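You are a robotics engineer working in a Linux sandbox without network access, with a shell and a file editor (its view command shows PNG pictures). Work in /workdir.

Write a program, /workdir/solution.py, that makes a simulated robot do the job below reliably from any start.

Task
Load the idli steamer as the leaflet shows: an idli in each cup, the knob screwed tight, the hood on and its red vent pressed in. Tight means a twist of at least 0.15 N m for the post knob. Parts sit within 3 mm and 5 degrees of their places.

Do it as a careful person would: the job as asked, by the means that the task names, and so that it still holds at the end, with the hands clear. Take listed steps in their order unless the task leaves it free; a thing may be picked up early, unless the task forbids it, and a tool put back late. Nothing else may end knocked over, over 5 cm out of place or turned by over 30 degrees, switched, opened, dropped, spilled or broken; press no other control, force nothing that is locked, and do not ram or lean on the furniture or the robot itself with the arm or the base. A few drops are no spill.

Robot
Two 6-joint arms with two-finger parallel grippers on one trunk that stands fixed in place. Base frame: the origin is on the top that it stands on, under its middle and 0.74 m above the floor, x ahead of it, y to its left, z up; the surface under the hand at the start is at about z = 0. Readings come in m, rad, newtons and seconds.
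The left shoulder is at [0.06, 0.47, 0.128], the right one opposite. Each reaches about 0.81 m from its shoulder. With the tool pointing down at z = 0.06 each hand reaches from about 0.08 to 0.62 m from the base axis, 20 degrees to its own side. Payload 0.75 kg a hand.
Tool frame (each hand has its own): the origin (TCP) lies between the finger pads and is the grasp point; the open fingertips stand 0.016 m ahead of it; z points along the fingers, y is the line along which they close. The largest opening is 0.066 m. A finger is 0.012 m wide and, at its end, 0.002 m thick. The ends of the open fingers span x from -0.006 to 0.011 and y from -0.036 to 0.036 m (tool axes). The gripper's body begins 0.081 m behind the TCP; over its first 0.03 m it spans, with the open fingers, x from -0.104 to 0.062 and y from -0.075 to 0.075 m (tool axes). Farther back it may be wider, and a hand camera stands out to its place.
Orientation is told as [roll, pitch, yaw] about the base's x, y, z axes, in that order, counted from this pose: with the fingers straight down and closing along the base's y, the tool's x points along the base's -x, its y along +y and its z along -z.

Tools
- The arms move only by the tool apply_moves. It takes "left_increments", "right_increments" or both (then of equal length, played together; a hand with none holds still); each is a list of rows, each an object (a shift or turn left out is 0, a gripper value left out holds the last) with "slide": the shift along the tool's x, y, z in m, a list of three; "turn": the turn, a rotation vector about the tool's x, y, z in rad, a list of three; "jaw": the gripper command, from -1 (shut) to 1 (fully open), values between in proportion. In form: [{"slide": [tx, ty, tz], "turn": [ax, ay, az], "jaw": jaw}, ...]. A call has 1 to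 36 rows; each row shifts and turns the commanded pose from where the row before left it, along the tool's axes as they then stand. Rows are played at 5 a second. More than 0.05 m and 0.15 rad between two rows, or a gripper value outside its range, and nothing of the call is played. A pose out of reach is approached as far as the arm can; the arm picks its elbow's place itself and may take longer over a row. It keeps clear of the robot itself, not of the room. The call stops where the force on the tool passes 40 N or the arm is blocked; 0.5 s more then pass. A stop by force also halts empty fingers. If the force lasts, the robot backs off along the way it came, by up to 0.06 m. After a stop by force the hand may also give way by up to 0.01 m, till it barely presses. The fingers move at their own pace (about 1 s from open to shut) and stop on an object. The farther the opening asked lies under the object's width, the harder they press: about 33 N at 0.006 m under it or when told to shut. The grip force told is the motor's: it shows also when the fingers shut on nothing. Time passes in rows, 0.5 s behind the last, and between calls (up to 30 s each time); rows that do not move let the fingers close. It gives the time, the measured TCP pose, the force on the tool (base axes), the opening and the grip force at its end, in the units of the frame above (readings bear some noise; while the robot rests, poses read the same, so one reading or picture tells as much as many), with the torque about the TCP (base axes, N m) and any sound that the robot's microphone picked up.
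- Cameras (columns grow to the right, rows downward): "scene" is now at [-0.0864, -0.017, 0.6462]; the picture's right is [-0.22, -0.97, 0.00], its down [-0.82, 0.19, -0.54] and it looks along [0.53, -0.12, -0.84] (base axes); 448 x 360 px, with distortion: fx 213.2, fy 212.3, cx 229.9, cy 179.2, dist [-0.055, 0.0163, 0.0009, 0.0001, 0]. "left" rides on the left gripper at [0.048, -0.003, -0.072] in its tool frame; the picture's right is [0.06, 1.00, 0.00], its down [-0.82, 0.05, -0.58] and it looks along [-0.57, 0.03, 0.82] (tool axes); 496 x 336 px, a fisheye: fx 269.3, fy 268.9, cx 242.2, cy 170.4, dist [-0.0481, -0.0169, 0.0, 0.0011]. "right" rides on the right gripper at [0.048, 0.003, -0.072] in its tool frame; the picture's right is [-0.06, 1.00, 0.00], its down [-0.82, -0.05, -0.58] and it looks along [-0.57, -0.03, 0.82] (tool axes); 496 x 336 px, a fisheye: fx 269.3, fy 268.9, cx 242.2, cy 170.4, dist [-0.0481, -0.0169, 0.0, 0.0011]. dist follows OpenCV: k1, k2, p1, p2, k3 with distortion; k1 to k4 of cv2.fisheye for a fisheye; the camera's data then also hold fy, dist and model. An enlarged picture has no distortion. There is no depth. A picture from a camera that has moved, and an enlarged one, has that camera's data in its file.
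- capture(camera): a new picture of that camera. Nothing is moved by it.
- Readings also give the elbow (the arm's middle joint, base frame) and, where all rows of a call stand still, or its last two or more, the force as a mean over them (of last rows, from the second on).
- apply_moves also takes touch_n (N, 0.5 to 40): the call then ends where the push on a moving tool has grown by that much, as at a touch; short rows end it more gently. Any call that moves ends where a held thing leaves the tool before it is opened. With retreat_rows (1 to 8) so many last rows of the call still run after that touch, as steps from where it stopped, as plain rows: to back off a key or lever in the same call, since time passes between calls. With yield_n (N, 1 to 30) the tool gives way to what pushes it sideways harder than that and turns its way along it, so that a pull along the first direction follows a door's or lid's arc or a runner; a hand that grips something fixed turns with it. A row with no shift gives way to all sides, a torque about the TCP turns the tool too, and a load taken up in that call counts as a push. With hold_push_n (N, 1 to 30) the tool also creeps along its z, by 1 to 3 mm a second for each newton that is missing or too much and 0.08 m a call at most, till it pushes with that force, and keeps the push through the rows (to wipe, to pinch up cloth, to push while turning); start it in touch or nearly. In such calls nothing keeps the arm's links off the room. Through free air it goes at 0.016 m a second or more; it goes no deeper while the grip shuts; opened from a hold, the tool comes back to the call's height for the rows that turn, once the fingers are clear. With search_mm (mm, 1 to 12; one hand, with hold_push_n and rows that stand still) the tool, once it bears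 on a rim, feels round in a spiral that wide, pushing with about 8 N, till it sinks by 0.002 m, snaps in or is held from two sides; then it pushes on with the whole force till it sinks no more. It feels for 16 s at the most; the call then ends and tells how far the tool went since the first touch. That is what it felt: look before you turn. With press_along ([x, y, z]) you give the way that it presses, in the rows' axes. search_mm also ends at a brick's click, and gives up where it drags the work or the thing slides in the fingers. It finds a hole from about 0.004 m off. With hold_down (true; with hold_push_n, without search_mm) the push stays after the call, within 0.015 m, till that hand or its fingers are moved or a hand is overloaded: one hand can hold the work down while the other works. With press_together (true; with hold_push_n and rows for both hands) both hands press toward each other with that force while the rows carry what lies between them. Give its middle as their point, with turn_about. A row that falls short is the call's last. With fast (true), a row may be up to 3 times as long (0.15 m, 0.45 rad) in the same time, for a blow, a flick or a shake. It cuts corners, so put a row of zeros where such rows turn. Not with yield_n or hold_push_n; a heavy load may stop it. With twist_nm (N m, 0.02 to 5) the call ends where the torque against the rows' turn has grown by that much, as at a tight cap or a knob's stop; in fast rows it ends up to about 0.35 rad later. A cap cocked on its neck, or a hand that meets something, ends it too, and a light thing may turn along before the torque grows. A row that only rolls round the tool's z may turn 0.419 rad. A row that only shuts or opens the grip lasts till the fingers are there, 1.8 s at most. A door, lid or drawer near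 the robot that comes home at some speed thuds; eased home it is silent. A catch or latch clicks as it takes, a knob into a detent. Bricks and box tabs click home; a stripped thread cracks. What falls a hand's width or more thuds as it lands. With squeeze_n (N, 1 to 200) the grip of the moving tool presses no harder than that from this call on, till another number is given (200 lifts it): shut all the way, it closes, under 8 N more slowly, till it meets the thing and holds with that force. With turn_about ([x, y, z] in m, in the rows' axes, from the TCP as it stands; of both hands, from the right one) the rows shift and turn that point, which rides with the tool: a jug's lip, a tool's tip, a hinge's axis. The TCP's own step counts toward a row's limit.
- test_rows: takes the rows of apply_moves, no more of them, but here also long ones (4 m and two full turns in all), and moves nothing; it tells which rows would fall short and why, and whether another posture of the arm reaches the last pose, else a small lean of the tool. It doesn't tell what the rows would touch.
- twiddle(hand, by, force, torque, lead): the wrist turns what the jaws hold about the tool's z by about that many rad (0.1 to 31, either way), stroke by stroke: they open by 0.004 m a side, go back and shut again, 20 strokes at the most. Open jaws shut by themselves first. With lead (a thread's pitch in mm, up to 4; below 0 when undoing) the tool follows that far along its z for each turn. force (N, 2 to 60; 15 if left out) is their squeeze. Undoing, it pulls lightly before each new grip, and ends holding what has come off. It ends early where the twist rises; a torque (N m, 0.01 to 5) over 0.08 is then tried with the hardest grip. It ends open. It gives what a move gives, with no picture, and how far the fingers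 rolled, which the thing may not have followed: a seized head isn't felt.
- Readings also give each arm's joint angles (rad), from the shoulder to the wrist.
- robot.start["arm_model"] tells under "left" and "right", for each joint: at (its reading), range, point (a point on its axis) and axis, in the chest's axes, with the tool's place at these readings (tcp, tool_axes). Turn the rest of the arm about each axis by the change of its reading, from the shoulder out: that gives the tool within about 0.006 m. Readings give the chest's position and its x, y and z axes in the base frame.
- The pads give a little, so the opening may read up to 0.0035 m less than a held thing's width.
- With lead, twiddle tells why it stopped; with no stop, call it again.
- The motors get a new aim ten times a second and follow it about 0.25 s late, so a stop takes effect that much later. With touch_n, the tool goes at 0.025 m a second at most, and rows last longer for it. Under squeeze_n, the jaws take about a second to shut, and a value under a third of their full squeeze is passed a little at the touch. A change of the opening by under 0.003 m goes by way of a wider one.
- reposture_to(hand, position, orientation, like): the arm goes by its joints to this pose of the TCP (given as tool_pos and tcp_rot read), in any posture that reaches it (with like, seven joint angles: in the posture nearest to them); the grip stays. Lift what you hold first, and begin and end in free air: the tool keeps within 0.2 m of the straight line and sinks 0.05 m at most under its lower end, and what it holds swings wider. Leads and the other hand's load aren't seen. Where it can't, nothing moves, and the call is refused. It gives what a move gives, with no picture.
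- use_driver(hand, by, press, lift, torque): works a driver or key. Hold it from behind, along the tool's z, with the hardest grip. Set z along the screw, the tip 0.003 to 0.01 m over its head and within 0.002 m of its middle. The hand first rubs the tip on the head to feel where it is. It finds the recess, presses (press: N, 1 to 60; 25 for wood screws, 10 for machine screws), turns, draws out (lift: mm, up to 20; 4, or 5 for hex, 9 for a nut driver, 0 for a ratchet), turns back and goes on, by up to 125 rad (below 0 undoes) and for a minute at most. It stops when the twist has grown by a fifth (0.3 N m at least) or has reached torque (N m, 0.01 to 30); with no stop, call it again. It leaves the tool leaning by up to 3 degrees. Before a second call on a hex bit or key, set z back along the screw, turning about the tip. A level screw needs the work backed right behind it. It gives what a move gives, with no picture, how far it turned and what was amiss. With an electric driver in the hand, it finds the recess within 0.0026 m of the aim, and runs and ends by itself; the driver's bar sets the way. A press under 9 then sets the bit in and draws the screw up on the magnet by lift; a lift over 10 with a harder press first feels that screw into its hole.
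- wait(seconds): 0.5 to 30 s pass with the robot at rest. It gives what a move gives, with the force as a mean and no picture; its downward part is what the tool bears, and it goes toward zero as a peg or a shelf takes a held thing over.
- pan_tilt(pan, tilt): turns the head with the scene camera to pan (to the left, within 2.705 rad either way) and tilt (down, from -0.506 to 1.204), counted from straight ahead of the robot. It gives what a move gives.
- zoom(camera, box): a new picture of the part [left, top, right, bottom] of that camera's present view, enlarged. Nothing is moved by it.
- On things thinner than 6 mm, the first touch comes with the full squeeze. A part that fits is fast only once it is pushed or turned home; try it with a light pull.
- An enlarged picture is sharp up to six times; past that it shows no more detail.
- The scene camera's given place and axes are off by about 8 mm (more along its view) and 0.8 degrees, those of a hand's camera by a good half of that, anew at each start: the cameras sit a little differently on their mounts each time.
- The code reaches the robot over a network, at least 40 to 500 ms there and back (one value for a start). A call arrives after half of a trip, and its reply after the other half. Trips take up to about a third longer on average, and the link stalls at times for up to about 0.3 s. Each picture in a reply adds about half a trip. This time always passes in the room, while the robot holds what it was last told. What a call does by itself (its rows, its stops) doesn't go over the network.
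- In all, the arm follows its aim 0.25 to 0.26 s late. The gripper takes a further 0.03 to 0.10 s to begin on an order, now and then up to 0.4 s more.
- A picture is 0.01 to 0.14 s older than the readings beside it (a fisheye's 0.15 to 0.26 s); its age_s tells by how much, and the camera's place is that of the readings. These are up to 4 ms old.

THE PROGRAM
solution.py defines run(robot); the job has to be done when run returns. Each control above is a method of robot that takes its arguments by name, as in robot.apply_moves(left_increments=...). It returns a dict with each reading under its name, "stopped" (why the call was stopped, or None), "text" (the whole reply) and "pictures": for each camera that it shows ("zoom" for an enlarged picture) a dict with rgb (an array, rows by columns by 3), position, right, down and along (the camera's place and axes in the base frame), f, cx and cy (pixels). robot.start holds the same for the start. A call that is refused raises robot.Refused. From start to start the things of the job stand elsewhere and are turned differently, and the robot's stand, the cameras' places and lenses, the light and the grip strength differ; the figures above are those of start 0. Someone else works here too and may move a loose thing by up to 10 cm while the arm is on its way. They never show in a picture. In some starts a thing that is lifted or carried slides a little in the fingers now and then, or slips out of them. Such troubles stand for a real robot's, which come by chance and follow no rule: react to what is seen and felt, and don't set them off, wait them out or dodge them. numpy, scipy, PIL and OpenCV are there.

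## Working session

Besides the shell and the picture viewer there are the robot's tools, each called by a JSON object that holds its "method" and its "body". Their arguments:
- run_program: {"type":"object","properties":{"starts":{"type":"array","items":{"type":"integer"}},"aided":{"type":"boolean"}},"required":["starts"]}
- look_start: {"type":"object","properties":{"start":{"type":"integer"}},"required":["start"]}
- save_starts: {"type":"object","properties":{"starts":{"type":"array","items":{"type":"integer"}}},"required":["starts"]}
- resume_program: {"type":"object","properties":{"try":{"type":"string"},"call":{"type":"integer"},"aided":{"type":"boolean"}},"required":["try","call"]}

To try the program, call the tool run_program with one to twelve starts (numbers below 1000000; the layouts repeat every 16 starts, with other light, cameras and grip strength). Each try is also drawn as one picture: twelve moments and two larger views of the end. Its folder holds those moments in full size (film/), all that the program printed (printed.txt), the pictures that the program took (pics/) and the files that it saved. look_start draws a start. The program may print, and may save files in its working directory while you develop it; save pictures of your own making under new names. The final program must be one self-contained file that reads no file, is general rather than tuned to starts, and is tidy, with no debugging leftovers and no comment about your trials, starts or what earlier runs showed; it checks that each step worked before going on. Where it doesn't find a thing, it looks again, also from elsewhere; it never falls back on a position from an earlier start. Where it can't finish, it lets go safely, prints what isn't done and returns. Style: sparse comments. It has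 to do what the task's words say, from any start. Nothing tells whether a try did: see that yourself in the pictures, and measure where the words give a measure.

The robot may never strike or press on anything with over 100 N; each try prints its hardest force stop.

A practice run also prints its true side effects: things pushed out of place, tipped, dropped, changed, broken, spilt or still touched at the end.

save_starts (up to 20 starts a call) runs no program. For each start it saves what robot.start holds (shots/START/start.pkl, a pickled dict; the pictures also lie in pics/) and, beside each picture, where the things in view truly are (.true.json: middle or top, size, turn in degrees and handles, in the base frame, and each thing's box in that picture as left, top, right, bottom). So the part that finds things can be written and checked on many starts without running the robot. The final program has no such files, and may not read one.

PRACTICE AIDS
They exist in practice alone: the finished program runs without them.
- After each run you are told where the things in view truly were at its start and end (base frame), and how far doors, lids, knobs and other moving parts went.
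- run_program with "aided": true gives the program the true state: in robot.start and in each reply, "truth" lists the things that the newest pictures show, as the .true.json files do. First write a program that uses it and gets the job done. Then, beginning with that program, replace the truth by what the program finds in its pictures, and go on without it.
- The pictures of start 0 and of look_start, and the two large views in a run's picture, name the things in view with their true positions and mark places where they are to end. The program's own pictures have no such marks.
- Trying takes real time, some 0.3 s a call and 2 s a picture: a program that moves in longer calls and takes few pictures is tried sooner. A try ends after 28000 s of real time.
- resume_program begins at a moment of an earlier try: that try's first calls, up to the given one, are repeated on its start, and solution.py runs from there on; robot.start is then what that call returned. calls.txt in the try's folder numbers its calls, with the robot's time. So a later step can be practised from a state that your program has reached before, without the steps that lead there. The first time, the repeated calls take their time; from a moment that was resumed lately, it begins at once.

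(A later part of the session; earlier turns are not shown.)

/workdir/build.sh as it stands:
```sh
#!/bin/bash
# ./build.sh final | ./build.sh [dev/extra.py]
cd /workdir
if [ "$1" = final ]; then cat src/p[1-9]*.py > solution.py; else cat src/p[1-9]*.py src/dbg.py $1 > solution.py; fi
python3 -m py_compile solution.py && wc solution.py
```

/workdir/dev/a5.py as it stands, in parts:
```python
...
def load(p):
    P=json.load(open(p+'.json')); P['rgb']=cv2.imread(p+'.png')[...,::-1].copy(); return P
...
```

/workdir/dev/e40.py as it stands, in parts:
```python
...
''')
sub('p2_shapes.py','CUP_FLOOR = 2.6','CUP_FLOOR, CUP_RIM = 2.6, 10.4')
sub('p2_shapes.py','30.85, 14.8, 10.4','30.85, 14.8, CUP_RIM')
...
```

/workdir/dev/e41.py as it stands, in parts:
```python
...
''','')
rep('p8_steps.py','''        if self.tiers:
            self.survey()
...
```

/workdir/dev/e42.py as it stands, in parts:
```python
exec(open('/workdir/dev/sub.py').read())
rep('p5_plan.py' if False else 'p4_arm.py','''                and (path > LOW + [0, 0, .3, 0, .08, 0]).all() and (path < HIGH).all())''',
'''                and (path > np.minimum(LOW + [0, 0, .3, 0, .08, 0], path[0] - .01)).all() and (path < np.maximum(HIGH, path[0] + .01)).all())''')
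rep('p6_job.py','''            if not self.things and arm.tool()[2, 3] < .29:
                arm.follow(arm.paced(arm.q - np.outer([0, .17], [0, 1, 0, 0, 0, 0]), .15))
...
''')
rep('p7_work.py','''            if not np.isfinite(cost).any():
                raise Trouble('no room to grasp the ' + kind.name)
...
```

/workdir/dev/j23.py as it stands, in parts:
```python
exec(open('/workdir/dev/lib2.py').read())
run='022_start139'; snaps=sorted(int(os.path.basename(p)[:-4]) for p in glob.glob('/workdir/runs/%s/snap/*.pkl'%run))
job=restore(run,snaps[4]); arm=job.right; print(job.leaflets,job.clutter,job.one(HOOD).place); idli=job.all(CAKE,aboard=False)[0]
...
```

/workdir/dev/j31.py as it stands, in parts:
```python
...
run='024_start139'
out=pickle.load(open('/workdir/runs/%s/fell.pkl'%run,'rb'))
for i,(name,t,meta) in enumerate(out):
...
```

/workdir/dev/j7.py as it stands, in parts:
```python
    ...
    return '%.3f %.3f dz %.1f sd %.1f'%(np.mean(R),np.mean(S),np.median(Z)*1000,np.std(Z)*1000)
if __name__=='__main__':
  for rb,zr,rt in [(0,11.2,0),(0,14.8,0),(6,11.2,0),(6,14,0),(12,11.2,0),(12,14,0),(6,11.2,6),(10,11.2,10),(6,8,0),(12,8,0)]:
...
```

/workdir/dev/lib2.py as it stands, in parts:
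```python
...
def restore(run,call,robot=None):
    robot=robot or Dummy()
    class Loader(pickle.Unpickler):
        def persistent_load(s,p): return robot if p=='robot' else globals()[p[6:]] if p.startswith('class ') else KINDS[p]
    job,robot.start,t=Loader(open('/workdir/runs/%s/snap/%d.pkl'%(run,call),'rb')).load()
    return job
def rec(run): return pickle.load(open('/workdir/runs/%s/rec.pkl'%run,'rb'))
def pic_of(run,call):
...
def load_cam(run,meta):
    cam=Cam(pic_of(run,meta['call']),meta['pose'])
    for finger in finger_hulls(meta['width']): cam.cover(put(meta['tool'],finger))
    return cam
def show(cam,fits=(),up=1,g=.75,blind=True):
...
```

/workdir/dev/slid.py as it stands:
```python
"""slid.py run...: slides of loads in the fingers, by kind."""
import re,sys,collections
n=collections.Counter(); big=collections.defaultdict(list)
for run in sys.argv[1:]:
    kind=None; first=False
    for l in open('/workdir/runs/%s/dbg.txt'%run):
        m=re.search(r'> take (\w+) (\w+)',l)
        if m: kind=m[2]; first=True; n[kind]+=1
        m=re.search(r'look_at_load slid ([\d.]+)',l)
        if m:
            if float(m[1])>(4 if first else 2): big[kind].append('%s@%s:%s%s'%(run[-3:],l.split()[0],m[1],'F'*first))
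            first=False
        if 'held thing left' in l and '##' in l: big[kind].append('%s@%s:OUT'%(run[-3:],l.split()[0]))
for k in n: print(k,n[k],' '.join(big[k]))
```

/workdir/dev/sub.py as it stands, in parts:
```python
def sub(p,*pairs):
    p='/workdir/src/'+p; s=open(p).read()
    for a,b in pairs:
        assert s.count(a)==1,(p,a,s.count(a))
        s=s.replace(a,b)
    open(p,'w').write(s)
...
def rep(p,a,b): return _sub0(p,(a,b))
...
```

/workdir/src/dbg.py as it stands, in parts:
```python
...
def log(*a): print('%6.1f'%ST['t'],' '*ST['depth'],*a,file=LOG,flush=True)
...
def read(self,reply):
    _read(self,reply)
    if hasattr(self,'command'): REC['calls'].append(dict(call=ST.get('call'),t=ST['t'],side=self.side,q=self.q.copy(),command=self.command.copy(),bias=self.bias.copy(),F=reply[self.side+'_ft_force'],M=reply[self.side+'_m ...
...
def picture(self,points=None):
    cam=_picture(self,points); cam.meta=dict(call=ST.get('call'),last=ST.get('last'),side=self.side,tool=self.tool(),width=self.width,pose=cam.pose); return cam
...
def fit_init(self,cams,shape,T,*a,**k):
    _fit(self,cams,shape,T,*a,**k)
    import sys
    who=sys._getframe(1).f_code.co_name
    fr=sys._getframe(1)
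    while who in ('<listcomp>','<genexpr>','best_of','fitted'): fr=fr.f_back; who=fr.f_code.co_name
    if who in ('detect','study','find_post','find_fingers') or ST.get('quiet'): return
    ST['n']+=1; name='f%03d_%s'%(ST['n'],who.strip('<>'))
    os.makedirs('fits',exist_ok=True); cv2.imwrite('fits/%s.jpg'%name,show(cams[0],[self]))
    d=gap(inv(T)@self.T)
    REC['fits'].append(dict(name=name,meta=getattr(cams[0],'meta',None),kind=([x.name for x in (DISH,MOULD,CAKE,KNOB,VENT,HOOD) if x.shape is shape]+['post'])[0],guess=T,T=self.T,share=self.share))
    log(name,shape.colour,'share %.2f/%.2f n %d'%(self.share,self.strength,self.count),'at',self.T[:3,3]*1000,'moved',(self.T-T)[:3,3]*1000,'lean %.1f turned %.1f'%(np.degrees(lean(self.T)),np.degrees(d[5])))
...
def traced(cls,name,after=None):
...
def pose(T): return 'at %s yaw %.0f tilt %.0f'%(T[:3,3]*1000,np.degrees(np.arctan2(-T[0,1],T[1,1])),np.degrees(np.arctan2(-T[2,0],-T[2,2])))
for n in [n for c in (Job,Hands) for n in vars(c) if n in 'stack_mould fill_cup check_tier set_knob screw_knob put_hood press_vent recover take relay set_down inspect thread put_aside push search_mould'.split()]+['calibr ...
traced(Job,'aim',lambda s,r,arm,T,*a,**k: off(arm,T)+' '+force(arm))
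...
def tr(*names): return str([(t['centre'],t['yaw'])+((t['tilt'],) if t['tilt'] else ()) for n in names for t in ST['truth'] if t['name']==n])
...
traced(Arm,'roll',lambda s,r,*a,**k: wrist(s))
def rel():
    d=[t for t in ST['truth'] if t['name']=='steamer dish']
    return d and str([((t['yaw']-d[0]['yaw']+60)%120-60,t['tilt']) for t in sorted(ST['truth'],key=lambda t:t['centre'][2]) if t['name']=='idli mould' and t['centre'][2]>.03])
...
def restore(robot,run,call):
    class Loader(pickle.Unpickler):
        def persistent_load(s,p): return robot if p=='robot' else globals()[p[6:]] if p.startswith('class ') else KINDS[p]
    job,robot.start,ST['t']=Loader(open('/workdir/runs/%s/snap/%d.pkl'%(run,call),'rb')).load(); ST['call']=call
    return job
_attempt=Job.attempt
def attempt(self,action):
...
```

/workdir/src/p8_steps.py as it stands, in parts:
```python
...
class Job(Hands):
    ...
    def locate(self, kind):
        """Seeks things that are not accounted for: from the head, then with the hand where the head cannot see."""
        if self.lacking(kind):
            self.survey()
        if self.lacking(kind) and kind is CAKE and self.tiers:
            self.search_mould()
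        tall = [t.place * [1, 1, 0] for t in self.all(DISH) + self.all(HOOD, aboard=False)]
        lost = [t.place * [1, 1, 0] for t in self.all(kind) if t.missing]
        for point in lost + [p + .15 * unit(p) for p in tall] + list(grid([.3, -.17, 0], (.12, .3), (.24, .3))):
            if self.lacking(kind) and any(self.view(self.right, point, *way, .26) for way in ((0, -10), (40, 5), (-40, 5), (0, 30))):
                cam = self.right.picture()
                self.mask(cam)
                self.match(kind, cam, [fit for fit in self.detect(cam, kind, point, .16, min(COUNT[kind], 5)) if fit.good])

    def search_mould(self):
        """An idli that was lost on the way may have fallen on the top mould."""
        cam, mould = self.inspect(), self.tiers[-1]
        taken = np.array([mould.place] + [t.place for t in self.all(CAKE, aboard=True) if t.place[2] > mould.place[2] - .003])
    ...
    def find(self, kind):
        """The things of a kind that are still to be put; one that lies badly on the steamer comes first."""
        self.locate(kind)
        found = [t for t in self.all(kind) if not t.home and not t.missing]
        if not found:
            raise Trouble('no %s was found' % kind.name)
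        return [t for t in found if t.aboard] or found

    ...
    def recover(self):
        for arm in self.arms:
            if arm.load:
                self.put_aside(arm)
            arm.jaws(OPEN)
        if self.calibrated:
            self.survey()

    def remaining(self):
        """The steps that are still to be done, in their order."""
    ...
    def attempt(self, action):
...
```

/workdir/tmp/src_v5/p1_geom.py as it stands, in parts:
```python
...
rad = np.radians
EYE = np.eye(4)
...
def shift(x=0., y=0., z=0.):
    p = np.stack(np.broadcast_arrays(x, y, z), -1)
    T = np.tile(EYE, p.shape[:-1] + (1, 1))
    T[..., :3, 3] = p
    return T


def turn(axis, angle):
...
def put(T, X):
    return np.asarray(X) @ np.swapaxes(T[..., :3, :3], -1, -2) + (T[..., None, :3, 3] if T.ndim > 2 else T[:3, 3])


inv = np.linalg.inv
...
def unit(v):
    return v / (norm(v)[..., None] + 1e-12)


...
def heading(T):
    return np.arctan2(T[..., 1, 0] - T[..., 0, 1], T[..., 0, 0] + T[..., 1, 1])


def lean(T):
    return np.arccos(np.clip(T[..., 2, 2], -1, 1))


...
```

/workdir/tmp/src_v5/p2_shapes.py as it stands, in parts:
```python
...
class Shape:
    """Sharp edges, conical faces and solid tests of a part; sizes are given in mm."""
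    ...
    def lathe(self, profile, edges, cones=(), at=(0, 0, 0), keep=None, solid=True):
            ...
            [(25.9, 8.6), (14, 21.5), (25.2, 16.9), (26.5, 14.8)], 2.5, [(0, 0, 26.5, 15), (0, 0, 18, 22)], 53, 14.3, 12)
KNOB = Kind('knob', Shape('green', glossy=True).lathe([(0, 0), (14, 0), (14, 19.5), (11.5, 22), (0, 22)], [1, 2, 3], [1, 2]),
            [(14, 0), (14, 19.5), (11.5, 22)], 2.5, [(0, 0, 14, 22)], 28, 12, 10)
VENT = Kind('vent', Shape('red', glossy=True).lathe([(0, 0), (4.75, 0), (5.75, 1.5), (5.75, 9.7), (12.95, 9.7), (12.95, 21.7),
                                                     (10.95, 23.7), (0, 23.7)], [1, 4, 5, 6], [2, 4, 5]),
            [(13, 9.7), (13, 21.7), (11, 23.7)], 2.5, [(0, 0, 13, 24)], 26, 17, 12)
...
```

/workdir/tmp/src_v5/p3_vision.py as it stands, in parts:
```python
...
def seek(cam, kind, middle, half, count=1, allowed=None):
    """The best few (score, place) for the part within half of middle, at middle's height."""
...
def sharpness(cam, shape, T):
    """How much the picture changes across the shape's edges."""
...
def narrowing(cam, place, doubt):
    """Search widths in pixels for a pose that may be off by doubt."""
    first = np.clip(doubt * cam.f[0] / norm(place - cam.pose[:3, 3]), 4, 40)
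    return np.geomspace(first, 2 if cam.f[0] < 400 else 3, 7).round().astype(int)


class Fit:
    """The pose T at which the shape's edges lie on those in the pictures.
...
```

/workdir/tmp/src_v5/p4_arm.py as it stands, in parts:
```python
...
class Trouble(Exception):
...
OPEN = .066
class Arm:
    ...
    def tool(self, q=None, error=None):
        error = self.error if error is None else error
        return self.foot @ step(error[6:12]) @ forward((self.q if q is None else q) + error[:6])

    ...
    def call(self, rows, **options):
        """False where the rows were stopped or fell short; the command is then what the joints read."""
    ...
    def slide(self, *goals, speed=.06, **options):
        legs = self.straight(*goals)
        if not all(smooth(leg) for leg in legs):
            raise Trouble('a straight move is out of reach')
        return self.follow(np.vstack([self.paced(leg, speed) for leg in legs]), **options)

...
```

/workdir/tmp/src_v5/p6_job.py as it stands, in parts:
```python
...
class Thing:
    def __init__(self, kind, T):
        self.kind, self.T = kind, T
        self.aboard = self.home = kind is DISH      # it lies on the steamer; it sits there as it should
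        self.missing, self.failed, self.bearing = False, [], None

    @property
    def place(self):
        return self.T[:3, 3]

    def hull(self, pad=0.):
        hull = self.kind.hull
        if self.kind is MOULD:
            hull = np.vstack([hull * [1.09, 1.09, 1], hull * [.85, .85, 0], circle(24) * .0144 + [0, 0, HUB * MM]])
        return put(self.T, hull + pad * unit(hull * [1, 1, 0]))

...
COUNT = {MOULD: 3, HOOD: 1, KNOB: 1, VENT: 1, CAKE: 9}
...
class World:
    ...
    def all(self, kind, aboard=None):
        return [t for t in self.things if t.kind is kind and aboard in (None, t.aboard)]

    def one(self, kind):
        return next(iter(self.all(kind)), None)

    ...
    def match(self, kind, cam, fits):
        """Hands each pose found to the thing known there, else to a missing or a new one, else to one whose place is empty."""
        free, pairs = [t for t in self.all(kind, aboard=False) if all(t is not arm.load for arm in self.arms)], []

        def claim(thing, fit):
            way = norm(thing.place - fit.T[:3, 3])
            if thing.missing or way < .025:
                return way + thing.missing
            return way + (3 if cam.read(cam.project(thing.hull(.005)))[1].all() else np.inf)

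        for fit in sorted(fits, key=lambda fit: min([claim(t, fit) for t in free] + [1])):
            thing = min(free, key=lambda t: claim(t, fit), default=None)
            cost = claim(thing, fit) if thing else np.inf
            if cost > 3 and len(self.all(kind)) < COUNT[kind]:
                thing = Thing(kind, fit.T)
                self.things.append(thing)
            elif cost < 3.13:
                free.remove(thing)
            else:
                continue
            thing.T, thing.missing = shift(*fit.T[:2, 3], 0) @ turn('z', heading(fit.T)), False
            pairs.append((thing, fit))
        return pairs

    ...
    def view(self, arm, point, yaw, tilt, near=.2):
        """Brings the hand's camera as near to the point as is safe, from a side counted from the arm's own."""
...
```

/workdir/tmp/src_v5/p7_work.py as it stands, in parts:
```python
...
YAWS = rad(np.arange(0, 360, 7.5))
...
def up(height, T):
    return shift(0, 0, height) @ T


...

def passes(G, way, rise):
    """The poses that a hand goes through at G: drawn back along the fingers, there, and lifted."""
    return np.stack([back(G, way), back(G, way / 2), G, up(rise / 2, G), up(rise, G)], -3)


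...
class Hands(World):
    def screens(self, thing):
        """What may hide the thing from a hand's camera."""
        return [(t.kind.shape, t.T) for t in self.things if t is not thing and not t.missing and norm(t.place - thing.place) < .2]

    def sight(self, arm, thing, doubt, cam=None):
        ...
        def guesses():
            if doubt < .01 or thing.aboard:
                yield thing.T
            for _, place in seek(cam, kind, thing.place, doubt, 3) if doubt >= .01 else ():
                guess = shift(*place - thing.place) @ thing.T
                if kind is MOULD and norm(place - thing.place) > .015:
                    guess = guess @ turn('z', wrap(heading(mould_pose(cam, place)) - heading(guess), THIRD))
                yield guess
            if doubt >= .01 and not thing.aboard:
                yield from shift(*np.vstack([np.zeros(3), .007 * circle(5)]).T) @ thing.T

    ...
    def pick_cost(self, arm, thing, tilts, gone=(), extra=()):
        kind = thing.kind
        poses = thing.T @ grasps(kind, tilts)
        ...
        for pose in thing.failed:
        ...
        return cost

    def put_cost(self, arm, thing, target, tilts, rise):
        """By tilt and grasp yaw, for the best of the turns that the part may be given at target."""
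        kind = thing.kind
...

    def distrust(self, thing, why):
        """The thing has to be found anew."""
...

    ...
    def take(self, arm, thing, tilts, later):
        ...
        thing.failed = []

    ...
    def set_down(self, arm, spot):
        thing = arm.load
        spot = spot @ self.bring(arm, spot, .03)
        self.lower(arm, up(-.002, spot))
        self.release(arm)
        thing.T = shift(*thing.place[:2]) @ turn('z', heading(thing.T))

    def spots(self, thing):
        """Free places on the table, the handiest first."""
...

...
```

View /workdir/tmp/v.png

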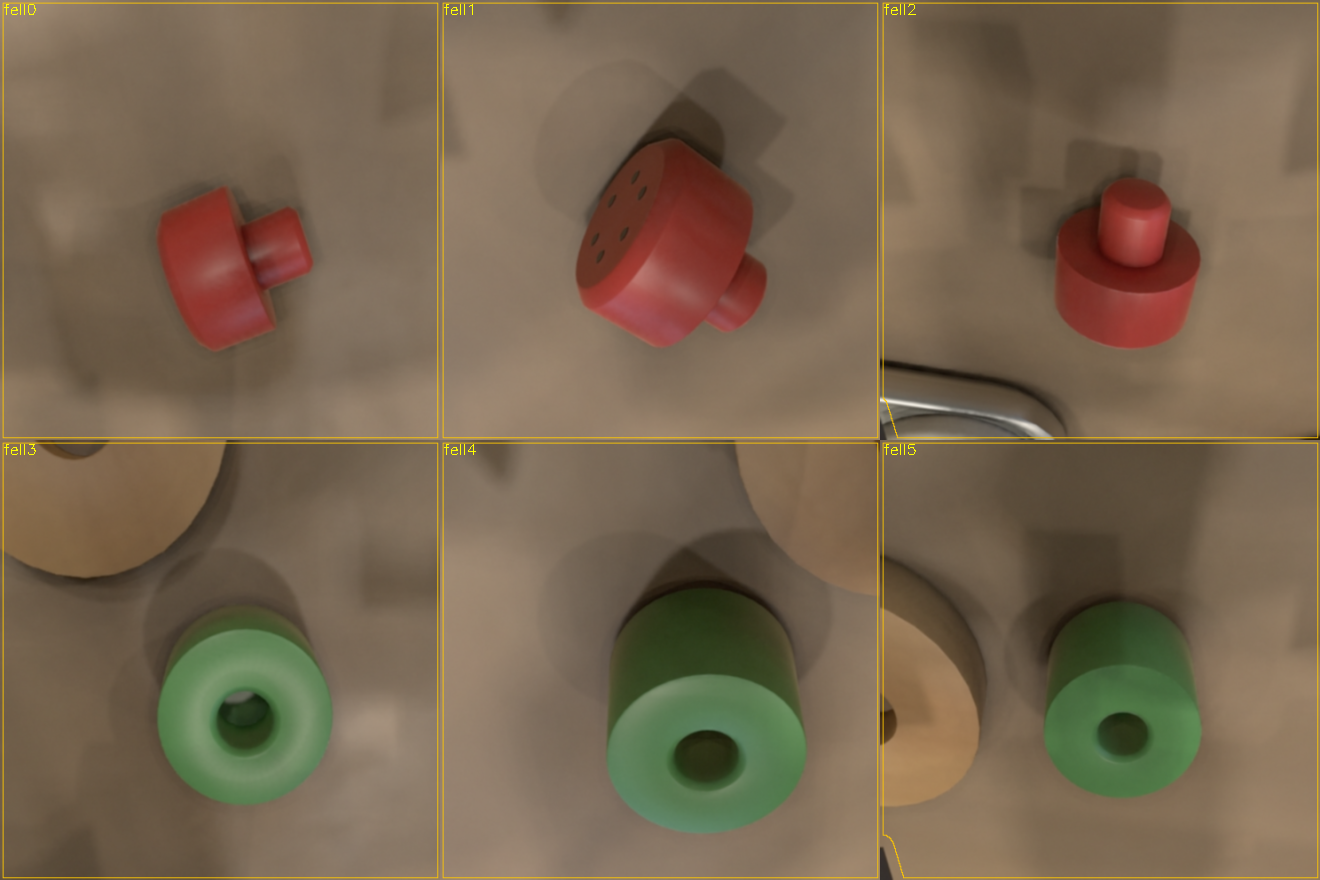

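```bash
cd /workdir && python3 - <<'E'
exec(open('/workdir/dev/lib2.py').read())
n=0
for run in ('024_start139','022_start138','022_start130','022_start116'):
    R=rec(run); k=0
    for f in R['fits']:
        if f['kind']=='knob' and 'sight' in f['name'] and k<2 and n<6:
            cv2.imwrite('/workdir/tmp/up%d.png'%n,show(load_cam(run,f['meta']))); n+=1; k+=1; print(run,f['name'],f['T'][:3,3])
E
python3 view.py 3 440 1 tmp/up?.png
```

```text
024_start139 f003_sight [ 0.16 -0.04 -0.  ]
024_start139 f005_sight [ 0.16 -0.05 -0.  ]
022_start138 f150_sight [ 0.52 -0.16 -0.  ]
022_start138 f155_sight [ 0.38 -0.16  0.15]
022_start130 f160_sight [ 0.09 -0.16 -0.  ]
022_start130 f165_sight [ 0.32 -0.12  0.15]
```

View /workdir/tmp/v.png

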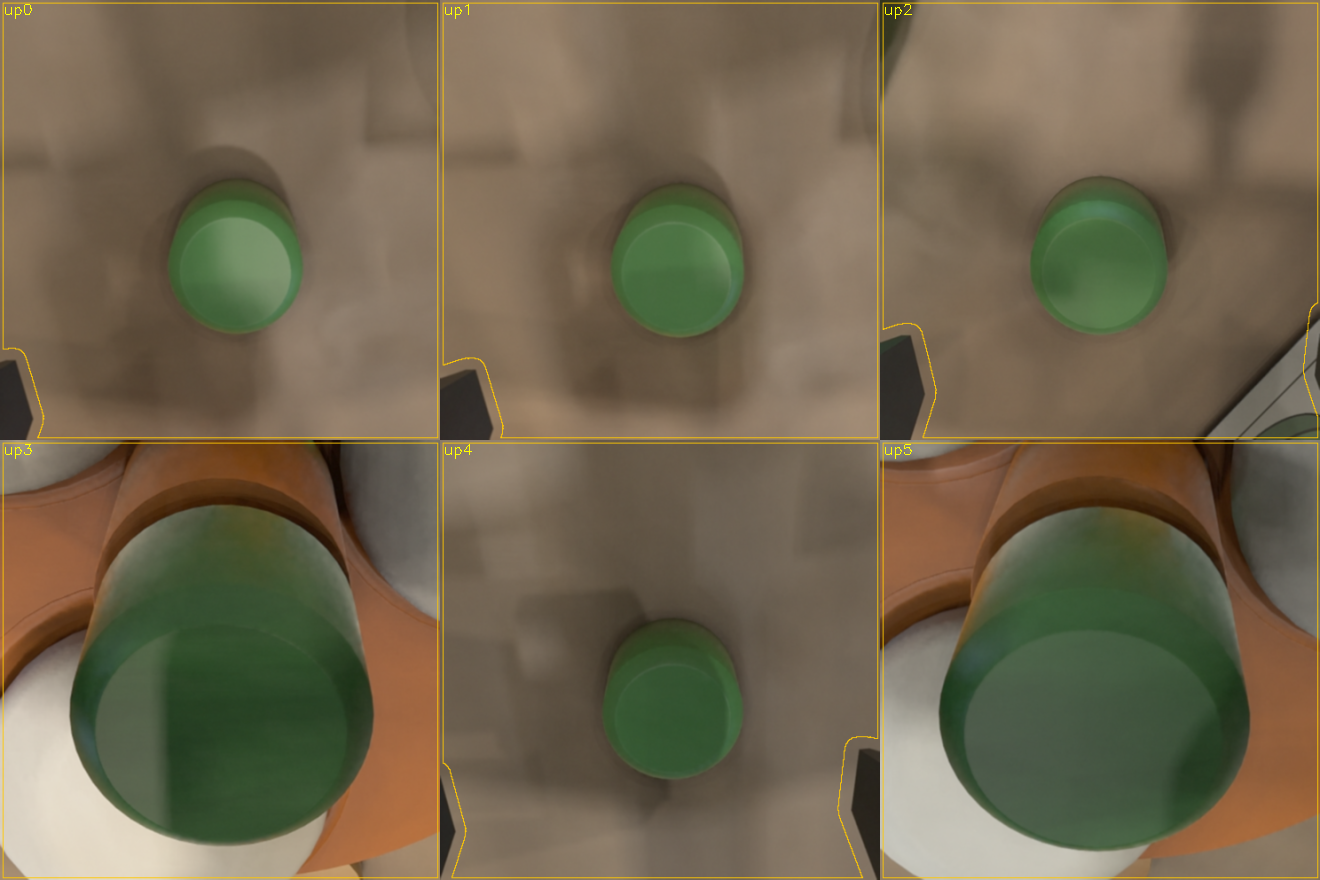

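```bash
cd /workdir && cat > dev/outs.py <<'E'
import pickle,re,os,sys,numpy as np
for r in sorted(os.listdir('/workdir/runs')):
    if r[:3] not in sys.argv[1:] or not os.path.exists(f'/workdir/runs/{r}/rec.pkl'): continue
    R=pickle.load(open(f'/workdir/runs/{r}/rec.pkl','rb')); C=R['calls']
    L=open(f'/workdir/runs/{r}/dbg.txt').read().split('\n')
    for i,l in enumerate(L):
        if '##' in l and 'held thing left' in l:
            t=float(l.split()[0]); c=min(C,key=lambda c:abs(c['t']-t)); prev=[x for x in L[:i] if 'look_at_load slid' in x or '> take' in x][-1]
            later=[tr for k,tr in R['truth'] if c['call']<k<c['call']+16]
            tilts={(tuple(x['centre']),x['tilt']) for tr in later[-6:] for x in tr if x['tilt']>3}
            print(r,t,c['load'],c['who'][-4:-1],'| prev',prev.strip()[:70],'|',tilts)
E
python3 dev/outs.py 013 015 018 020 022; python3 dev/slid.py $(ls runs | grep -E '^0(15|18|20|22)_')
```

```text
015_start103 150.3 idli ['go', 'follow', 'play'] | prev 147.8    look_at_load slid 2.2 middle in tool [ 2.9  0.1 10.8] rot [-1 | {((0.446, -0.416, 0.013), 8)}
015_start106 455.1 idli ['go', 'follow', 'play'] | prev 453.9    look_at_load slid 7.3 middle in tool [ 1.   0.3 18.3] rot [-1 | set()
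015_start106 583.5 idli ['slide', 'follow', 'play'] | prev 564.9   > take right idli[ 157. -177.    0.] | set()
015_start107 195.5 idli ['go', 'follow', 'play'] | prev 192.4    look_at_load slid 0.8 middle in tool [-0.6  0.3 12. ] rot [-1 | set()
018_start112 457.5 idli ['go', 'follow', 'play'] | prev 454.1    look_at_load slid 1.7 middle in tool [ 0.8  0.1 10.6] rot [10 | {((0.419, -0.262, 0.116), 4), ((0.395, -0.222, 0.126), 4)}
018_start115 586.1 idli ['slide', 'follow', 'play'] | prev 565.3   > take right idli[ 291. -366.    0.] | set()
022_start116 1100.6 hood ['go', 'follow', 'play'] | prev 1095.8    look_at_load slid 8.2 middle in tool [ 4.1 -0.3  2.7] rot [- | set()
022_start131 433.5 idli ['go', 'follow', 'play'] | prev 430.5    look_at_load slid 0.9 middle in tool [ 0.5  0.2 12.1] rot [10 | set()
022_start131 670.1 idli ['slide', 'follow', 'play'] | prev 655.0   > take right idli[ -11. -317.    0.] | set()
022_start139 318.9 idli ['go', 'follow', 'play'] | prev 316.3     look_at_load slid 2.6 middle in tool [1.  0.3 8.9] rot [-2.4 | set()
022_start139 408.1 idli ['go', 'follow', 'play'] | prev 406.0     look_at_load slid 2.3 middle in tool [1.1 0.2 9.9] rot [10.7 | set()
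mould 118 104@518.9:5.3 110@419.3:4.9 112@394.4:2.8 113@131.6:5.8 114@116.0:4.1 114@258.3:10.9 115@142.9:3.8 120@158.6:4.0 131@211.3:4.3 131@360.2:3.4 135@485.1:5.1
idli 299 100@149.9:3.5 100@191.9:4.1 100@220.8:4.3 100@223.1:4.0 100@254.8:3.9 100@258.2:4.1 100@262.5:3.6 100@381.7:6.1F 100@388.6:3.1 101@341.4:3.9 101@678.8:4.6F 102@192.4:3.8 103@150.3:OUT 104@188.8:3.7 104@279.3:4.3F 104@285.5:2.1 105@191.8:7.2 105@196.1:2.5 105@261.8:3.0 106@402.6:2.4 106@453.9:7.3F 106@455.1:OUT 106@583.5:OUT 107@155.3:3.6 107@195.5:OUT 107@227.8:3.1 107@264.4:5.1 107@266.9:4.7 107@347.7:3.1 108@454.8:2.8 109@375.1:3.6 110@511.7:5.0F 110@516.3:2.8 110@521.3:4.2 110@550.0:3.6 112@457.5:OUT 113@372.5:4.0 114@343.0:4.4F 115@586.1:OUT 115@621.0:3.4 120@212.8:3.5 120@652.8:6.0 122@217.0:6.1 122@324.6:3.2 123@541.9:5.5 116@403.8:2.1 116@434.6:4.6 116@483.2:2.9 117@583.2:6.0F 131@396.3:4.6 131@433.5:OUT 131@647.9:4.7 131@670.1:OUT 135@333.8:8.2 139@217.4:5.7F 139@222.7:3.9 139@318.9:OUT 139@408.1:OUT
knob 31 100@614.0:5.0F 100@617.6:4.5
hood 32 101@1063.5:6.8 115@1141.5:4.4 116@1095.8:8.2F 116@1100.6:OUT
vent 40 123@958.5:6.5
```

```bash
cd /workdir && cat > dev/j32.py <<'E'
exec(open('/workdir/dev/lib2.py').read())
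KNOB.shape=Shape('green', glossy=True).lathe([(0, 12), (4.5, 12), (4.5, 0), (14, 0), (14, 19.5), (11.5, 22), (0, 22)], [2, 3, 4, 5], [3, 4])
def resting(kind, angle):
    T = turn('y', angle) @ shift(*-kind.middle)
    return up(-put(T, kind.hull)[:, 2].min(), T) if angle else EYE
def poses(cam,kind,point):
    found=seek(cam,kind,point*[1,1,0],.02); place=found[0][1] if found else point*[1,1,0]
    out=[]
    for a,b in [(0,0),(0,180)]+[(a,b) for a in range(0,360,30) for b in ((50,90) if kind is VENT else (90,))]:
        T=shift(*place)@turn('z',rad(a))@resting(kind,rad(b))
        pivot=inv(T)@shift(*put(T,kind.middle))
        fit=Fit([cam],kind.shape,T,narrowing(cam,place,.006),(.008,.008,.002,.01,.01,.3 if 0<b<180 else .001),pivot=pivot)
        out.append((sharpness(cam,kind.shape,fit.T),fit.share,fit.strength,a,b,fit))
    return found,out
def report(tag,cam,kind,point):
    t0=time.time(); found,out=poses(cam,kind,point); out.sort(key=lambda o:-o[0]*o[1])
    seen=[]; txt=''
    for s,sh,st,a,b,f in out:
        z=f.T[:3,2]
        if any(z@w>.95 for w in seen): continue
        seen.append(z); txt+=' | lean %3.0f az %4.0f sharp %.1f share %.2f'%(np.degrees(lean(f.T)),np.degrees(np.arctan2(z[1],z[0])),s,sh)
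        if len(seen)==3: break
    print(tag,'seek %.2f'%(found[0][0] if found else 0),txt,'%.1fs'%(time.time()-t0))
if __name__=='__main__':
  run='024_start139'
  for name,t,meta in pickle.load(open('/workdir/runs/%s/fell.pkl'%run,'rb')):
    report(name[-4:]+' %d'%t['tilt'],load_cam(run,meta),KNOB if 'knob' in name else VENT,np.array(t['centre']))
  for run in ('024_start139','022_start138','022_start130','022_start116','022_start131'):
    for kind in (KNOB,VENT):
        for f in [f for f in rec(run)['fits'] if f['kind']==kind.name and 'sight' in f['name']][:1]:
            report(kind.name+' 0',load_cam(run,f['meta']),kind,f['T'][:3,3])
E
OMP_NUM_THREADS=1 python3 dev/j32.py
```

```text
vent 90 seek 0.63  | lean  90 az    6 sharp 7.8 share 0.90 | lean  50 az  -96 sharp 5.2 share 0.69 | lean  50 az   -4 sharp 5.0 share 0.66 0.8s
vent 90 seek 0.66  | lean  90 az    6 sharp 7.7 share 0.98 | lean  50 az  -67 sharp 4.3 share 0.64 | lean  50 az  -29 sharp 4.6 share 0.60 0.8s
vent 90 seek 0.90  | lean  90 az    6 sharp 7.8 share 0.88 | lean  90 az -174 sharp 6.1 share 0.78 | lean   0 az  -58 sharp 5.8 share 0.66 0.8s
knob 180 seek 0.98  | lean 180 az  -45 sharp 7.9 share 0.84 | lean   0 az  119 sharp 6.7 share 0.96 | lean  90 az    1 sharp 5.5 share 0.58 0.4s
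knob 180 seek 0.82  | lean   0 az  162 sharp 6.4 share 1.00 | lean 180 az  -14 sharp 7.4 share 0.85 | lean  90 az  123 sharp 4.4 share 0.71 0.4s
knob 180 seek 0.96  | lean   0 az  109 sharp 6.5 share 0.95 | lean 180 az  -68 sharp 7.4 share 0.79 | lean  90 az   -0 sharp 4.5 share 0.69 0.4s
knob 0 seek 0.91  | lean   0 az   98 sharp 7.8 share 0.99 | lean 180 az   17 sharp 6.3 share 0.84 | lean  90 az   -3 sharp 5.6 share 0.61 0.4s
vent 0 seek 0.98  | lean   0 az  166 sharp 7.9 share 0.97 | lean 180 az   18 sharp 6.5 share 0.84 | lean  50 az  130 sharp 5.7 share 0.76 0.9s
knob 0 seek 0.92  | lean   0 az  170 sharp 7.8 share 1.00 | lean 180 az  -16 sharp 5.9 share 0.92 | lean  90 az   88 sharp 5.0 share 0.66 0.5s
vent 0 seek 0.90  | lean   0 az  142 sharp 7.9 share 0.92 | lean  90 az  -24 sharp 5.1 share 0.78 | lean  90 az  150 sharp 5.7 share 0.67 1.0s
knob 0 seek 0.97  | lean   0 az  -39 sharp 7.2 share 1.00 | lean 180 az  139 sharp 5.4 share 0.92 | lean  90 az  149 sharp 5.0 share 0.66 0.5s
vent 0 seek 0.96  | lean   0 az -171 sharp 7.6 share 0.99 | lean 180 az  -75 sharp 6.3 share 0.71 | lean  50 az -132 sharp 5.6 share 0.76 0.9s
knob 0 seek 0.92  | lean   0 az  120 sharp 8.0 share 0.95 | lean 180 az   -5 sharp 5.6 share 0.81 | lean  90 az  139 sharp 5.1 share 0.68 0.5s
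vent 0 seek 0.98  | lean   0 az  -82 sharp 7.5 share 0.99 | lean  50 az  -62 sharp 5.6 share 0.88 | lean 180 az   96 sharp 5.4 share 0.79 1.0s
knob 0 seek 0.95  | lean   0 az  172 sharp 7.5 share 0.96 | lean 180 az  -21 sharp 5.6 share 0.87 | lean  90 az  -34 sharp 4.8 share 0.67 0.6s
vent 0 seek 0.86  | lean   0 az  -74 sharp 7.9 share 0.92 | lean  50 az  -82 sharp 5.5 share 0.72 | lean  50 az  -40 sharp 4.9 share 0.75 1.1s
```

```bash
cd /workdir && cat > dev/j33.py <<'E'
exec(open('/workdir/dev/lib2.py').read())
def resting(kind, angle):
    T = turn('y', angle) @ shift(*-kind.middle)
    return up(-put(T, kind.hull)[:, 2].min(), T) if angle else EYE
import glob
run='022_start138'; snaps=sorted(int(os.path.basename(p)[:-4]) for p in glob.glob('/workdir/runs/%s/snap/*.pkl'%run))
job=restore(run,snaps[-7]); arm=job.right; print([a.__name__ for a in job.remaining()]); job.things=[t for t in job.things]
tilts=np.arange(-135,136,10); np.set_printoptions(precision=1)
for kind in (KNOB,VENT):
  thing=job.one(kind); spots=job.spots(thing); print(kind.name,len(spots),spots[:40:8,:2,3]*1000)
  for spot in spots[:40:16]:
    t0=time.time(); stood=job.put_cost(arm,thing,spot,tilts,.03); print(spot[:2,3]*1000,'stood',dict((int(a),round(float(c),1)) for a,c in zip(tilts,stood.ravel()) if c<99),'%.1f s'%(time.time()-t0))
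    flip=job.pick_cost(arm,Thing(kind,spot@resting(kind,np.pi)),tilts,[thing])
    r1=[];r2=[]
    for a in range(0,360,30):
        L=spot@turn('z',rad(a))@resting(kind,np.pi/2)
        r1.append((job.pick_cost(arm,Thing(kind,L),tilts,[thing])+stood).min()); r2.append((job.put_cost(arm,thing,L,tilts,.03)+flip).min())
    print('  lying->up',np.array(r1)); print('  down->lying',np.array(r2))
E
OMP_NUM_THREADS=1 python3 dev/j33.py
```

```text
['fill_cup', 'check_tier', 'set_knob', 'screw_knob', 'put_hood', 'press_vent']
knob 326 [[246. -73.]
 [225. -52.]
 [225. -31.]
 [246. -10.]
 [183. -31.]]
[246. -73.] stood {-45: 0.4, -35: 0.0, -25: 0.0, -15: 0.0, -5: 0.0, 5: 0.0, 15: 0.0, 25: 0.0, 35: 0.1, 45: 0.2, 55: 1.0} 0.8 s
  lying->up [inf inf inf 1.7 0.9 1.1 0.6 0.3 1.4 inf inf inf]
  down->lying [1.  1.  2.4 inf inf inf inf inf inf 2.3 1.1 1. ]
[225. -31.] stood {-45: 0.4, -35: 0.0, -25: 0.0, -15: 0.0, -5: 0.0, 5: 0.0, 15: 0.0, 25: 0.0, 35: 0.1, 45: 0.2, 55: 1.0} 0.5 s
  lying->up [ 2.5  1.7  inf  inf  1.2  1.4  3.   0.3  1.1  2.  21.2  inf]
  down->lying [ 2.9  1.   1.6  2.2  6.2  inf  2.1  2.2  inf 14.1  2.   2.1]
[183. -31.] stood {-45: 0.4, -35: 0.0, -25: 0.0, -15: 0.0, -5: 0.0, 5: 0.0, 15: 0.0, 25: 0.0, 35: 0.1, 45: 0.2, 55: 1.1} 0.4 s
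  lying->up [0.2 1.1 inf inf 2.7 inf inf 0.6 0.8 0.7 0.6 3. ]
  down->lying [inf 1.  1.2 1.2 1.  3.7 1.  2.1 inf inf 2.5 9.8]
vent 329 [[246. -73.]
 [225. -52.]
 [225. -31.]
 [246. -10.]
 [183. -31.]]
[246. -73.] stood {-45: 0.0, -35: 0.0, -25: 0.0, -15: 0.0, -5: 0.0, 5: 0.0, 15: 0.0, 25: 0.0, 35: 0.1, 45: 0.2, 55: 0.2} 0.4 s
  lying->up [inf inf inf 0.9 0.2 0.2 0.2 0.2 0.6 inf inf inf]
  down->lying [1.6 1.6 3.7 inf inf inf inf inf inf inf 1.7 1.6]
[225. -31.] stood {-45: 0.1, -35: 0.0, -25: 0.0, -15: 0.0, -5: 0.0, 5: 0.0, 15: 0.0, 25: 0.0, 35: 0.1, 45: 0.2, 55: 0.2} 0.4 s
  lying->up [2.1 1.  inf inf 0.4 0.6 1.1 0.2 0.4 1.4 5.6 inf]
  down->lying [3.4 1.6 2.2 2.9 7.2 inf 3.8 inf inf inf 2.7 5. ]
[183. -31.] stood {-45: 0.0, -35: 0.0, -25: 0.0, -15: 0.0, -5: 0.0, 5: 0.0, 15: 0.0, 25: 0.0, 35: 0.1, 45: 0.2, 55: 0.3} 0.4 s
  lying->up [0.2 0.4 inf inf 2.  inf inf 0.2 0.4 0.4 0.2 3.1]
  down->lying [inf 1.6 1.8 1.8 1.6 3.5 1.6 4.2 inf inf inf inf]
```

```bash
cd /workdir && python3 - <<'E'
exec(open('/workdir/dev/sub.py').read())
rep('p2_shapes.py',"""lathe([(0, 0), (14, 0), (14, 19.5), (11.5, 22), (0, 22)], [1, 2, 3], [1, 2]),
            [(14, 0)""","""lathe([(0, 12), (4.5, 12), (4.5, 0), (14, 0), (14, 19.5), (11.5, 22), (0, 22)], [2, 3, 4, 5], [3, 4]),
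            [(14, 0)""")
sub('p6_job.py',("        self.missing, self.failed, self.bearing = False, [], None\n","        self.missing = self.fallen = False\n        self.failed, self.bearing = [], None\n"),
("            thing.T, thing.missing = shift(*fit.T[:2, 3], 0)","            thing.fallen |= thing.missing and kind in (KNOB, VENT)\n            thing.T, thing.missing = shift(*fit.T[:2, 3], 0)"))
sub('p7_work.py',('''def passes(G, way, rise):''','''def resting(kind, angle):
    """The pose of a part that lies tipped by angle, with its middle over the origin."""
    T = turn('y', angle) @ shift(*-kind.middle)
    return up(-put(T, kind.hull)[:, 2].min(), T)


def passes(G, way, rise):'''),
("            if doubt < .01 or thing.aboard:\n","            if doubt < .01 or thing.aboard or thing.fallen:\n"),
("        thing.T = shift(*thing.place[:2]) @ turn('z', heading(thing.T))\n","        thing.T = shift(*put(thing.T, thing.kind.middle)[:2]) @ turn('z', heading(thing.T))\n"))
open('/workdir/src/p7_work.py','a').write('''
    def toppled(self, thing):
        """Looks from close by how a part lies that may have fallen."""
        arm, kind = self.right, thing.kind
        if not any(self.view(arm, thing.place + [0, 0, .012], *way, .14) for way in ((0, 0), (50, 20), (-50, 20), (0, 35))):
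            return False
        cam = arm.picture(thing.hull(.03))
        found = seek(cam, kind, thing.place * [1, 1, 0], .03)
        if not found:
            self.distrust(thing, 'the %s is not where it was')
        rests = [EYE, resting(kind, np.pi)] + [turn('z', yaw) @ resting(kind, tip) for yaw in YAWS[::4] for tip in rad([50, 90])]
        poses = [Fit([cam], kind.shape, T, narrowing(cam, T[:3, 3], .006), (.008, .008, .002, .01, .01, .3), self.screens(thing),
                     inv(T) @ shift(*put(T, kind.middle))).T for T in shift(*found[0][1]) @ rests]
        thing.T = max(poses, key=lambda T: sharpness(cam, kind.shape, T) + .3 * (lean(T) < .3))
        return lean(thing.T) > .3

    def stand_up(self, thing):
        """Brings a toppled part upright by quarter turns, with a new grasp for each."""
        arm, kind, tilts = self.right, thing.kind, np.arange(-135, 136, 10)
        for _ in range(5):
            thing.fallen = self.toppled(thing)
            if not thing.fallen:
                return
            pick, options = self.pick_cost(arm, thing, tilts), []
            for spot in self.spots(thing)[:48:16]:
                stood = self.put_cost(arm, thing, spot, tilts, .03)
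                options.append((stood, spot))
                for T in () if (pick + stood).min() < 6 else spot @ turn('z', YAWS[::4]) @ resting(kind, np.pi / 2):
                    after = (self.pick_cost(arm, Thing(kind, T), tilts, [thing]) + stood).min()
                    options.append((self.put_cost(arm, thing, T, tilts, .03) + min(after, 10) + 6, T))
            later, goal = min(options, key=lambda option: (pick + option[0]).min())
            self.take(arm, thing, tilts, later)
            self.set_down(arm, goal)
        raise Trouble('the %s does not stand up' % kind.name)
''')
rep('p8_steps.py','''min(COUNT[kind], 5)) if fit.good])
''','''min(COUNT[kind], 5)) if fit.good])
        for thing in self.all(kind, aboard=False):
            if thing.fallen and not thing.missing:
                self.stand_up(thing)
''')
sub('dbg.py',("push search_mould'","push search_mould stand_up draw_steamer'"),("if who in ('detect',","if who in ('toppled','detect',"),
("def rel():","traced(Job,'toppled',lambda s,r,t: '%s lean %.0f az %.0f at %s '%(r,np.degrees(lean(t.T)),np.degrees(np.arctan2(t.T[1,2],t.T[0,2])),put(t.T,t.kind.middle)*1000)+tr('post knob' if t.kind is KNOB else 'steam vent'))\ndef rel():"),
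("ST['call']=call\n    return job","ST['call']=call\n    for t in job.things: t.fallen=getattr(t,'fallen',False)\n    return job"))
rep('../dev/lib2.py',"    return job\ndef rec","    for t in job.things: t.fallen=getattr(t,'fallen',False)\n    return job\ndef rec")
E
cat > dev/x32.py <<'E'

def fall(job,kind,name,height,pace):
    arm=job.right; thing=job.one(kind); tilts=np.arange(0,31,10) if kind is VENT else np.zeros(1)
    job.take(arm,thing,tilts,0)
    T=arm.tool(); way=unit((np.array([.17,-.12,0])-T[:3,3])*[1,1,0])
    arm.slide(up(height-.025,T)); T=arm.tool(); d=(T[:3,:3].T@(way*pace+[0,0,.004])).tolist()
    arm.call([{'slide':d,'jaw':-1},{'slide':d,'jaw':2*(kind.width+.003)/OPEN-1}]+[{'slide':d}]*3+[{}]*4)
    arm.command=arm.q.copy(); arm.load=None; thing.missing=True
    job.recover()
    log('FELL',name,height,pace,tr(name),'missing',thing.missing,thing.place*1000)
    for _ in range(3):
        if job.attempt(lambda: job.find(kind)): break
        job.attempt(job.recover)
    log('AFTER',tr(name))
def DEV(robot):
    job=restore(robot,'022_start139',44); out=[]
    for height,pace in ((.03,0),(.04,.004),(.05,.008),(.06,.004)):
        for kind,name in ((VENT,'steam vent'),(KNOB,'post knob')):
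            job.attempt(lambda: fall(job,kind,name,height,pace)) or job.attempt(job.recover)
E
./build.sh dev/x32.py
```

```text
  1969  12385 101660 solution.py
```

{"method": "resume_program", "body": {"try": "022_start139", "call": 44, "aided": true}}

```text
start 139: the program ran to its end; ended at 456 s after 240 calls; force stops 0; side effects: none; picture: runs/025_start139/film.png
truly, at the start (base frame, m): steamer dish middle [0.325, -0.11, 0.079], turned -90.0 degrees; idli mould middle [0.229, 0.06, 0.021], turned -90.0 degrees; idli middle [0.186, -0.261, 0.016], turned 13.0 degrees; idli middle [0.084, -0.07, 0.011], turned -174.0 degrees; idli middle [0.005, -0.291, 0.011], turned -5.0 degrees; idli mould middle [0.25, 0.217, 0.021], turned -55.0 degrees; idli middle [0.456, -0.487, 0.011], turned 38.0 degrees; idli middle [0.208, -0.341, 0.015], turned 95.0 degrees; idli middle [0.1, -0.324, 0.011], turned -4.0 degrees; idli mould middle [0.423, 0.237, 0.021], turned -82.0 degrees; idli middle [0.286, -0.363, 0.015], turned 116.0 degrees; idli middle [0.469, -0.261, 0.011], turned -154.0 degrees; idli middle [0.271, -0.45, 0.015], turned -3.0 degrees; steamer hood middle [0.46, 0.05, 0.088], turned -90.0 degrees; post knob middle [0.164, -0.048, 0.011], turned 5.0 degrees; steam vent middle [0.093, -0.233, 0.012], turned 23.0 degrees
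truly, at the end (base frame, m): steamer dish middle [0.379, -0.114, 0.079], turned -90.0 degrees; idli mould middle [0.229, 0.06, 0.021], turned -90.0 degrees; idli middle [0.186, -0.261, 0.016], turned 13.0 degrees; idli middle [0.084, -0.07, 0.011], turned -174.0 degrees; idli middle [0.005, -0.291, 0.011], turned -5.0 degrees; idli mould middle [0.25, 0.217, 0.021], turned -55.0 degrees; idli middle [0.456, -0.487, 0.011], turned 38.0 degrees; idli middle [0.208, -0.341, 0.015], turned 95.0 degrees; idli middle [0.1, -0.324, 0.011], turned -4.0 degrees; idli mould middle [0.423, 0.237, 0.021], turned -82.0 degrees; idli middle [0.286, -0.363, 0.015], turned 116.0 degrees; idli middle [0.469, -0.261, 0.011], turned -154.0 degrees; idli middle [0.271, -0.45, 0.015], turned -3.0 degrees; steamer hood middle [0.46, 0.05, 0.088], turned -90.0 degrees; post knob middle [0.161, -0.061, 0.011], turned 7.0 degrees; steam vent middle [0.251, -0.074, 0.012], turned -122.0 degrees
```

```bash
cd /workdir && grep -E "FELL|AFTER|toppled|!!|##|> set_down|Trace|Error" runs/025_start139/dbg.txt | cut -c1-200
```

```text
 104.7  FELL steam vent 0.03 0 [([0.088, -0.253, 0.013], -12.0, 90)] missing False [  83.3 -252.9    0. ]
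 111.3   toppled True lean 90 az -102 at [  82.1 -256.6   12. ] [([0.088, -0.253, 0.013], -12.0, 90)]
 135.5   > set_down right [ 485.5 -402.7   13. ]
 153.0   toppled True lean 90 az 120 at [ 477.5 -385.    13.9] [([0.481, -0.394, 0.013], -151.0, 90)]
 167.7   > set_down right [246. -73.   0.]
 188.2   toppled False lean 0 az -172 at [245.8 -71.9  17. ] [([0.251, -0.074, 0.012], 50.0)]
 188.2  AFTER [([0.251, -0.074, 0.012], 50.0)]
 211.3  FELL post knob 0.03 0 [([0.161, -0.057, 0.011], 2.0)] missing False [156.4 -54.2   0. ]
 218.6   toppled False lean 0 az 160 at [155.1 -53.7  12.1] [([0.161, -0.057, 0.011], 2.0)]
 218.6  AFTER [([0.161, -0.057, 0.011], 2.0)]
 241.9  FELL steam vent 0.04 0.004 [([0.246, -0.056, 0.013], 15.0, 90)] missing False [239.  -51.6   0. ]
 248.7   toppled True lean 90 az 105 at [239.1 -46.8  12.7] [([0.246, -0.056, 0.013], 15.0, 90)]
 263.9   > set_down right [ 120. -136.    0.]
 281.1   toppled False lean 0 az 156 at [ 122.3 -133.5   17.1] [([0.127, -0.137, 0.012], -26.0)]
 281.1  AFTER [([0.127, -0.137, 0.012], -26.0)]
 302.9  FELL post knob 0.04 0.004 [([0.161, -0.059, 0.011], 6.0)] missing False [156.6 -56.8   0. ]
 310.1   toppled False lean 0 az -114 at [155.3 -55.9  12. ] [([0.161, -0.059, 0.011], 6.0)]
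 310.1  AFTER [([0.161, -0.059, 0.011], 6.0)]
 332.6  FELL steam vent 0.05 0.008 [([0.127, -0.135, 0.012], -23.0)] missing False [ 123.4 -133.2    0. ]
 339.3   toppled False lean 0 az -97 at [ 121.8 -132.1   17.1] [([0.127, -0.135, 0.012], -23.0)]
 339.3  AFTER [([0.127, -0.135, 0.012], -23.0)]
 361.0  FELL post knob 0.05 0.008 [([0.162, -0.06, 0.011], 10.0)] missing False [157.1 -57.8   0. ]
 368.2   toppled False lean 0 az 14 at [154.5 -57.4  11.9] [([0.162, -0.06, 0.011], 10.0)]
 368.2  AFTER [([0.162, -0.06, 0.011], 10.0)]
 389.2  FELL steam vent 0.06 0.004 [([0.119, -0.134, 0.011], -33.0, 51)] missing False [ 111.2 -131.     0. ]
 396.1   toppled True lean 51 az 170 at [ 109.8 -130.6   13.7] [([0.119, -0.134, 0.011], -33.0, 51)]
 409.8   > set_down right [246. -73.   0.]
 424.9   toppled False lean 0 az 148 at [246.6 -71.3  17. ] [([0.251, -0.074, 0.012], -122.0)]
 424.9  AFTER [([0.251, -0.074, 0.012], -122.0)]
 448.6  FELL post knob 0.06 0.004 [([0.161, -0.061, 0.011], 7.0)] missing False [156.4 -58.6   0. ]
 455.9   toppled False lean 0 az -95 at [155.5 -57.   11.6] [([0.161, -0.061, 0.011], 7.0)]
 455.9  AFTER [([0.161, -0.061, 0.011], 7.0)]
```

```bash
cd /workdir && ls runs/024_start139/snap && cat > dev/x33.py <<'E'

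def DEV(robot):
    job=restore(robot,'024_start139',CALL)
    job.one(KNOB).fallen=True
    for _ in range(3):
        if job.attempt(lambda: job.find(KNOB)): break
        job.attempt(job.recover)
    log('AFTER',tr('post knob'))
    # hand search: pretend that the head does not see the vent
    detect=job.detect
    job.detect=lambda cam,kind,*a: [] if kind is VENT and cam.model is None else detect(cam,kind,*a)
    vent=job.one(VENT); job.things.remove(vent); job.clutter=[]
    job.attempt(lambda: job.find(VENT))
    log('FOUND',job.one(VENT) and job.one(VENT).place*1000,tr('steam vent'))
    job.detect=lambda cam,kind,*a: [] if kind is KNOB and cam.model is None else detect(cam,kind,*a)
    job.things.remove(job.one(KNOB))
    job.attempt(lambda: job.find(KNOB))
    log('FOUND',job.one(KNOB) and job.one(KNOB).place*1000,tr('post knob'))
E
C=$(ls runs/024_start139/snap | cut -d. -f1); sed -i "s/CALL/$C/" dev/x33.py; ./build.sh dev/x33.py
```

```text
100.pkl
  1968  12404 101484 solution.py
```

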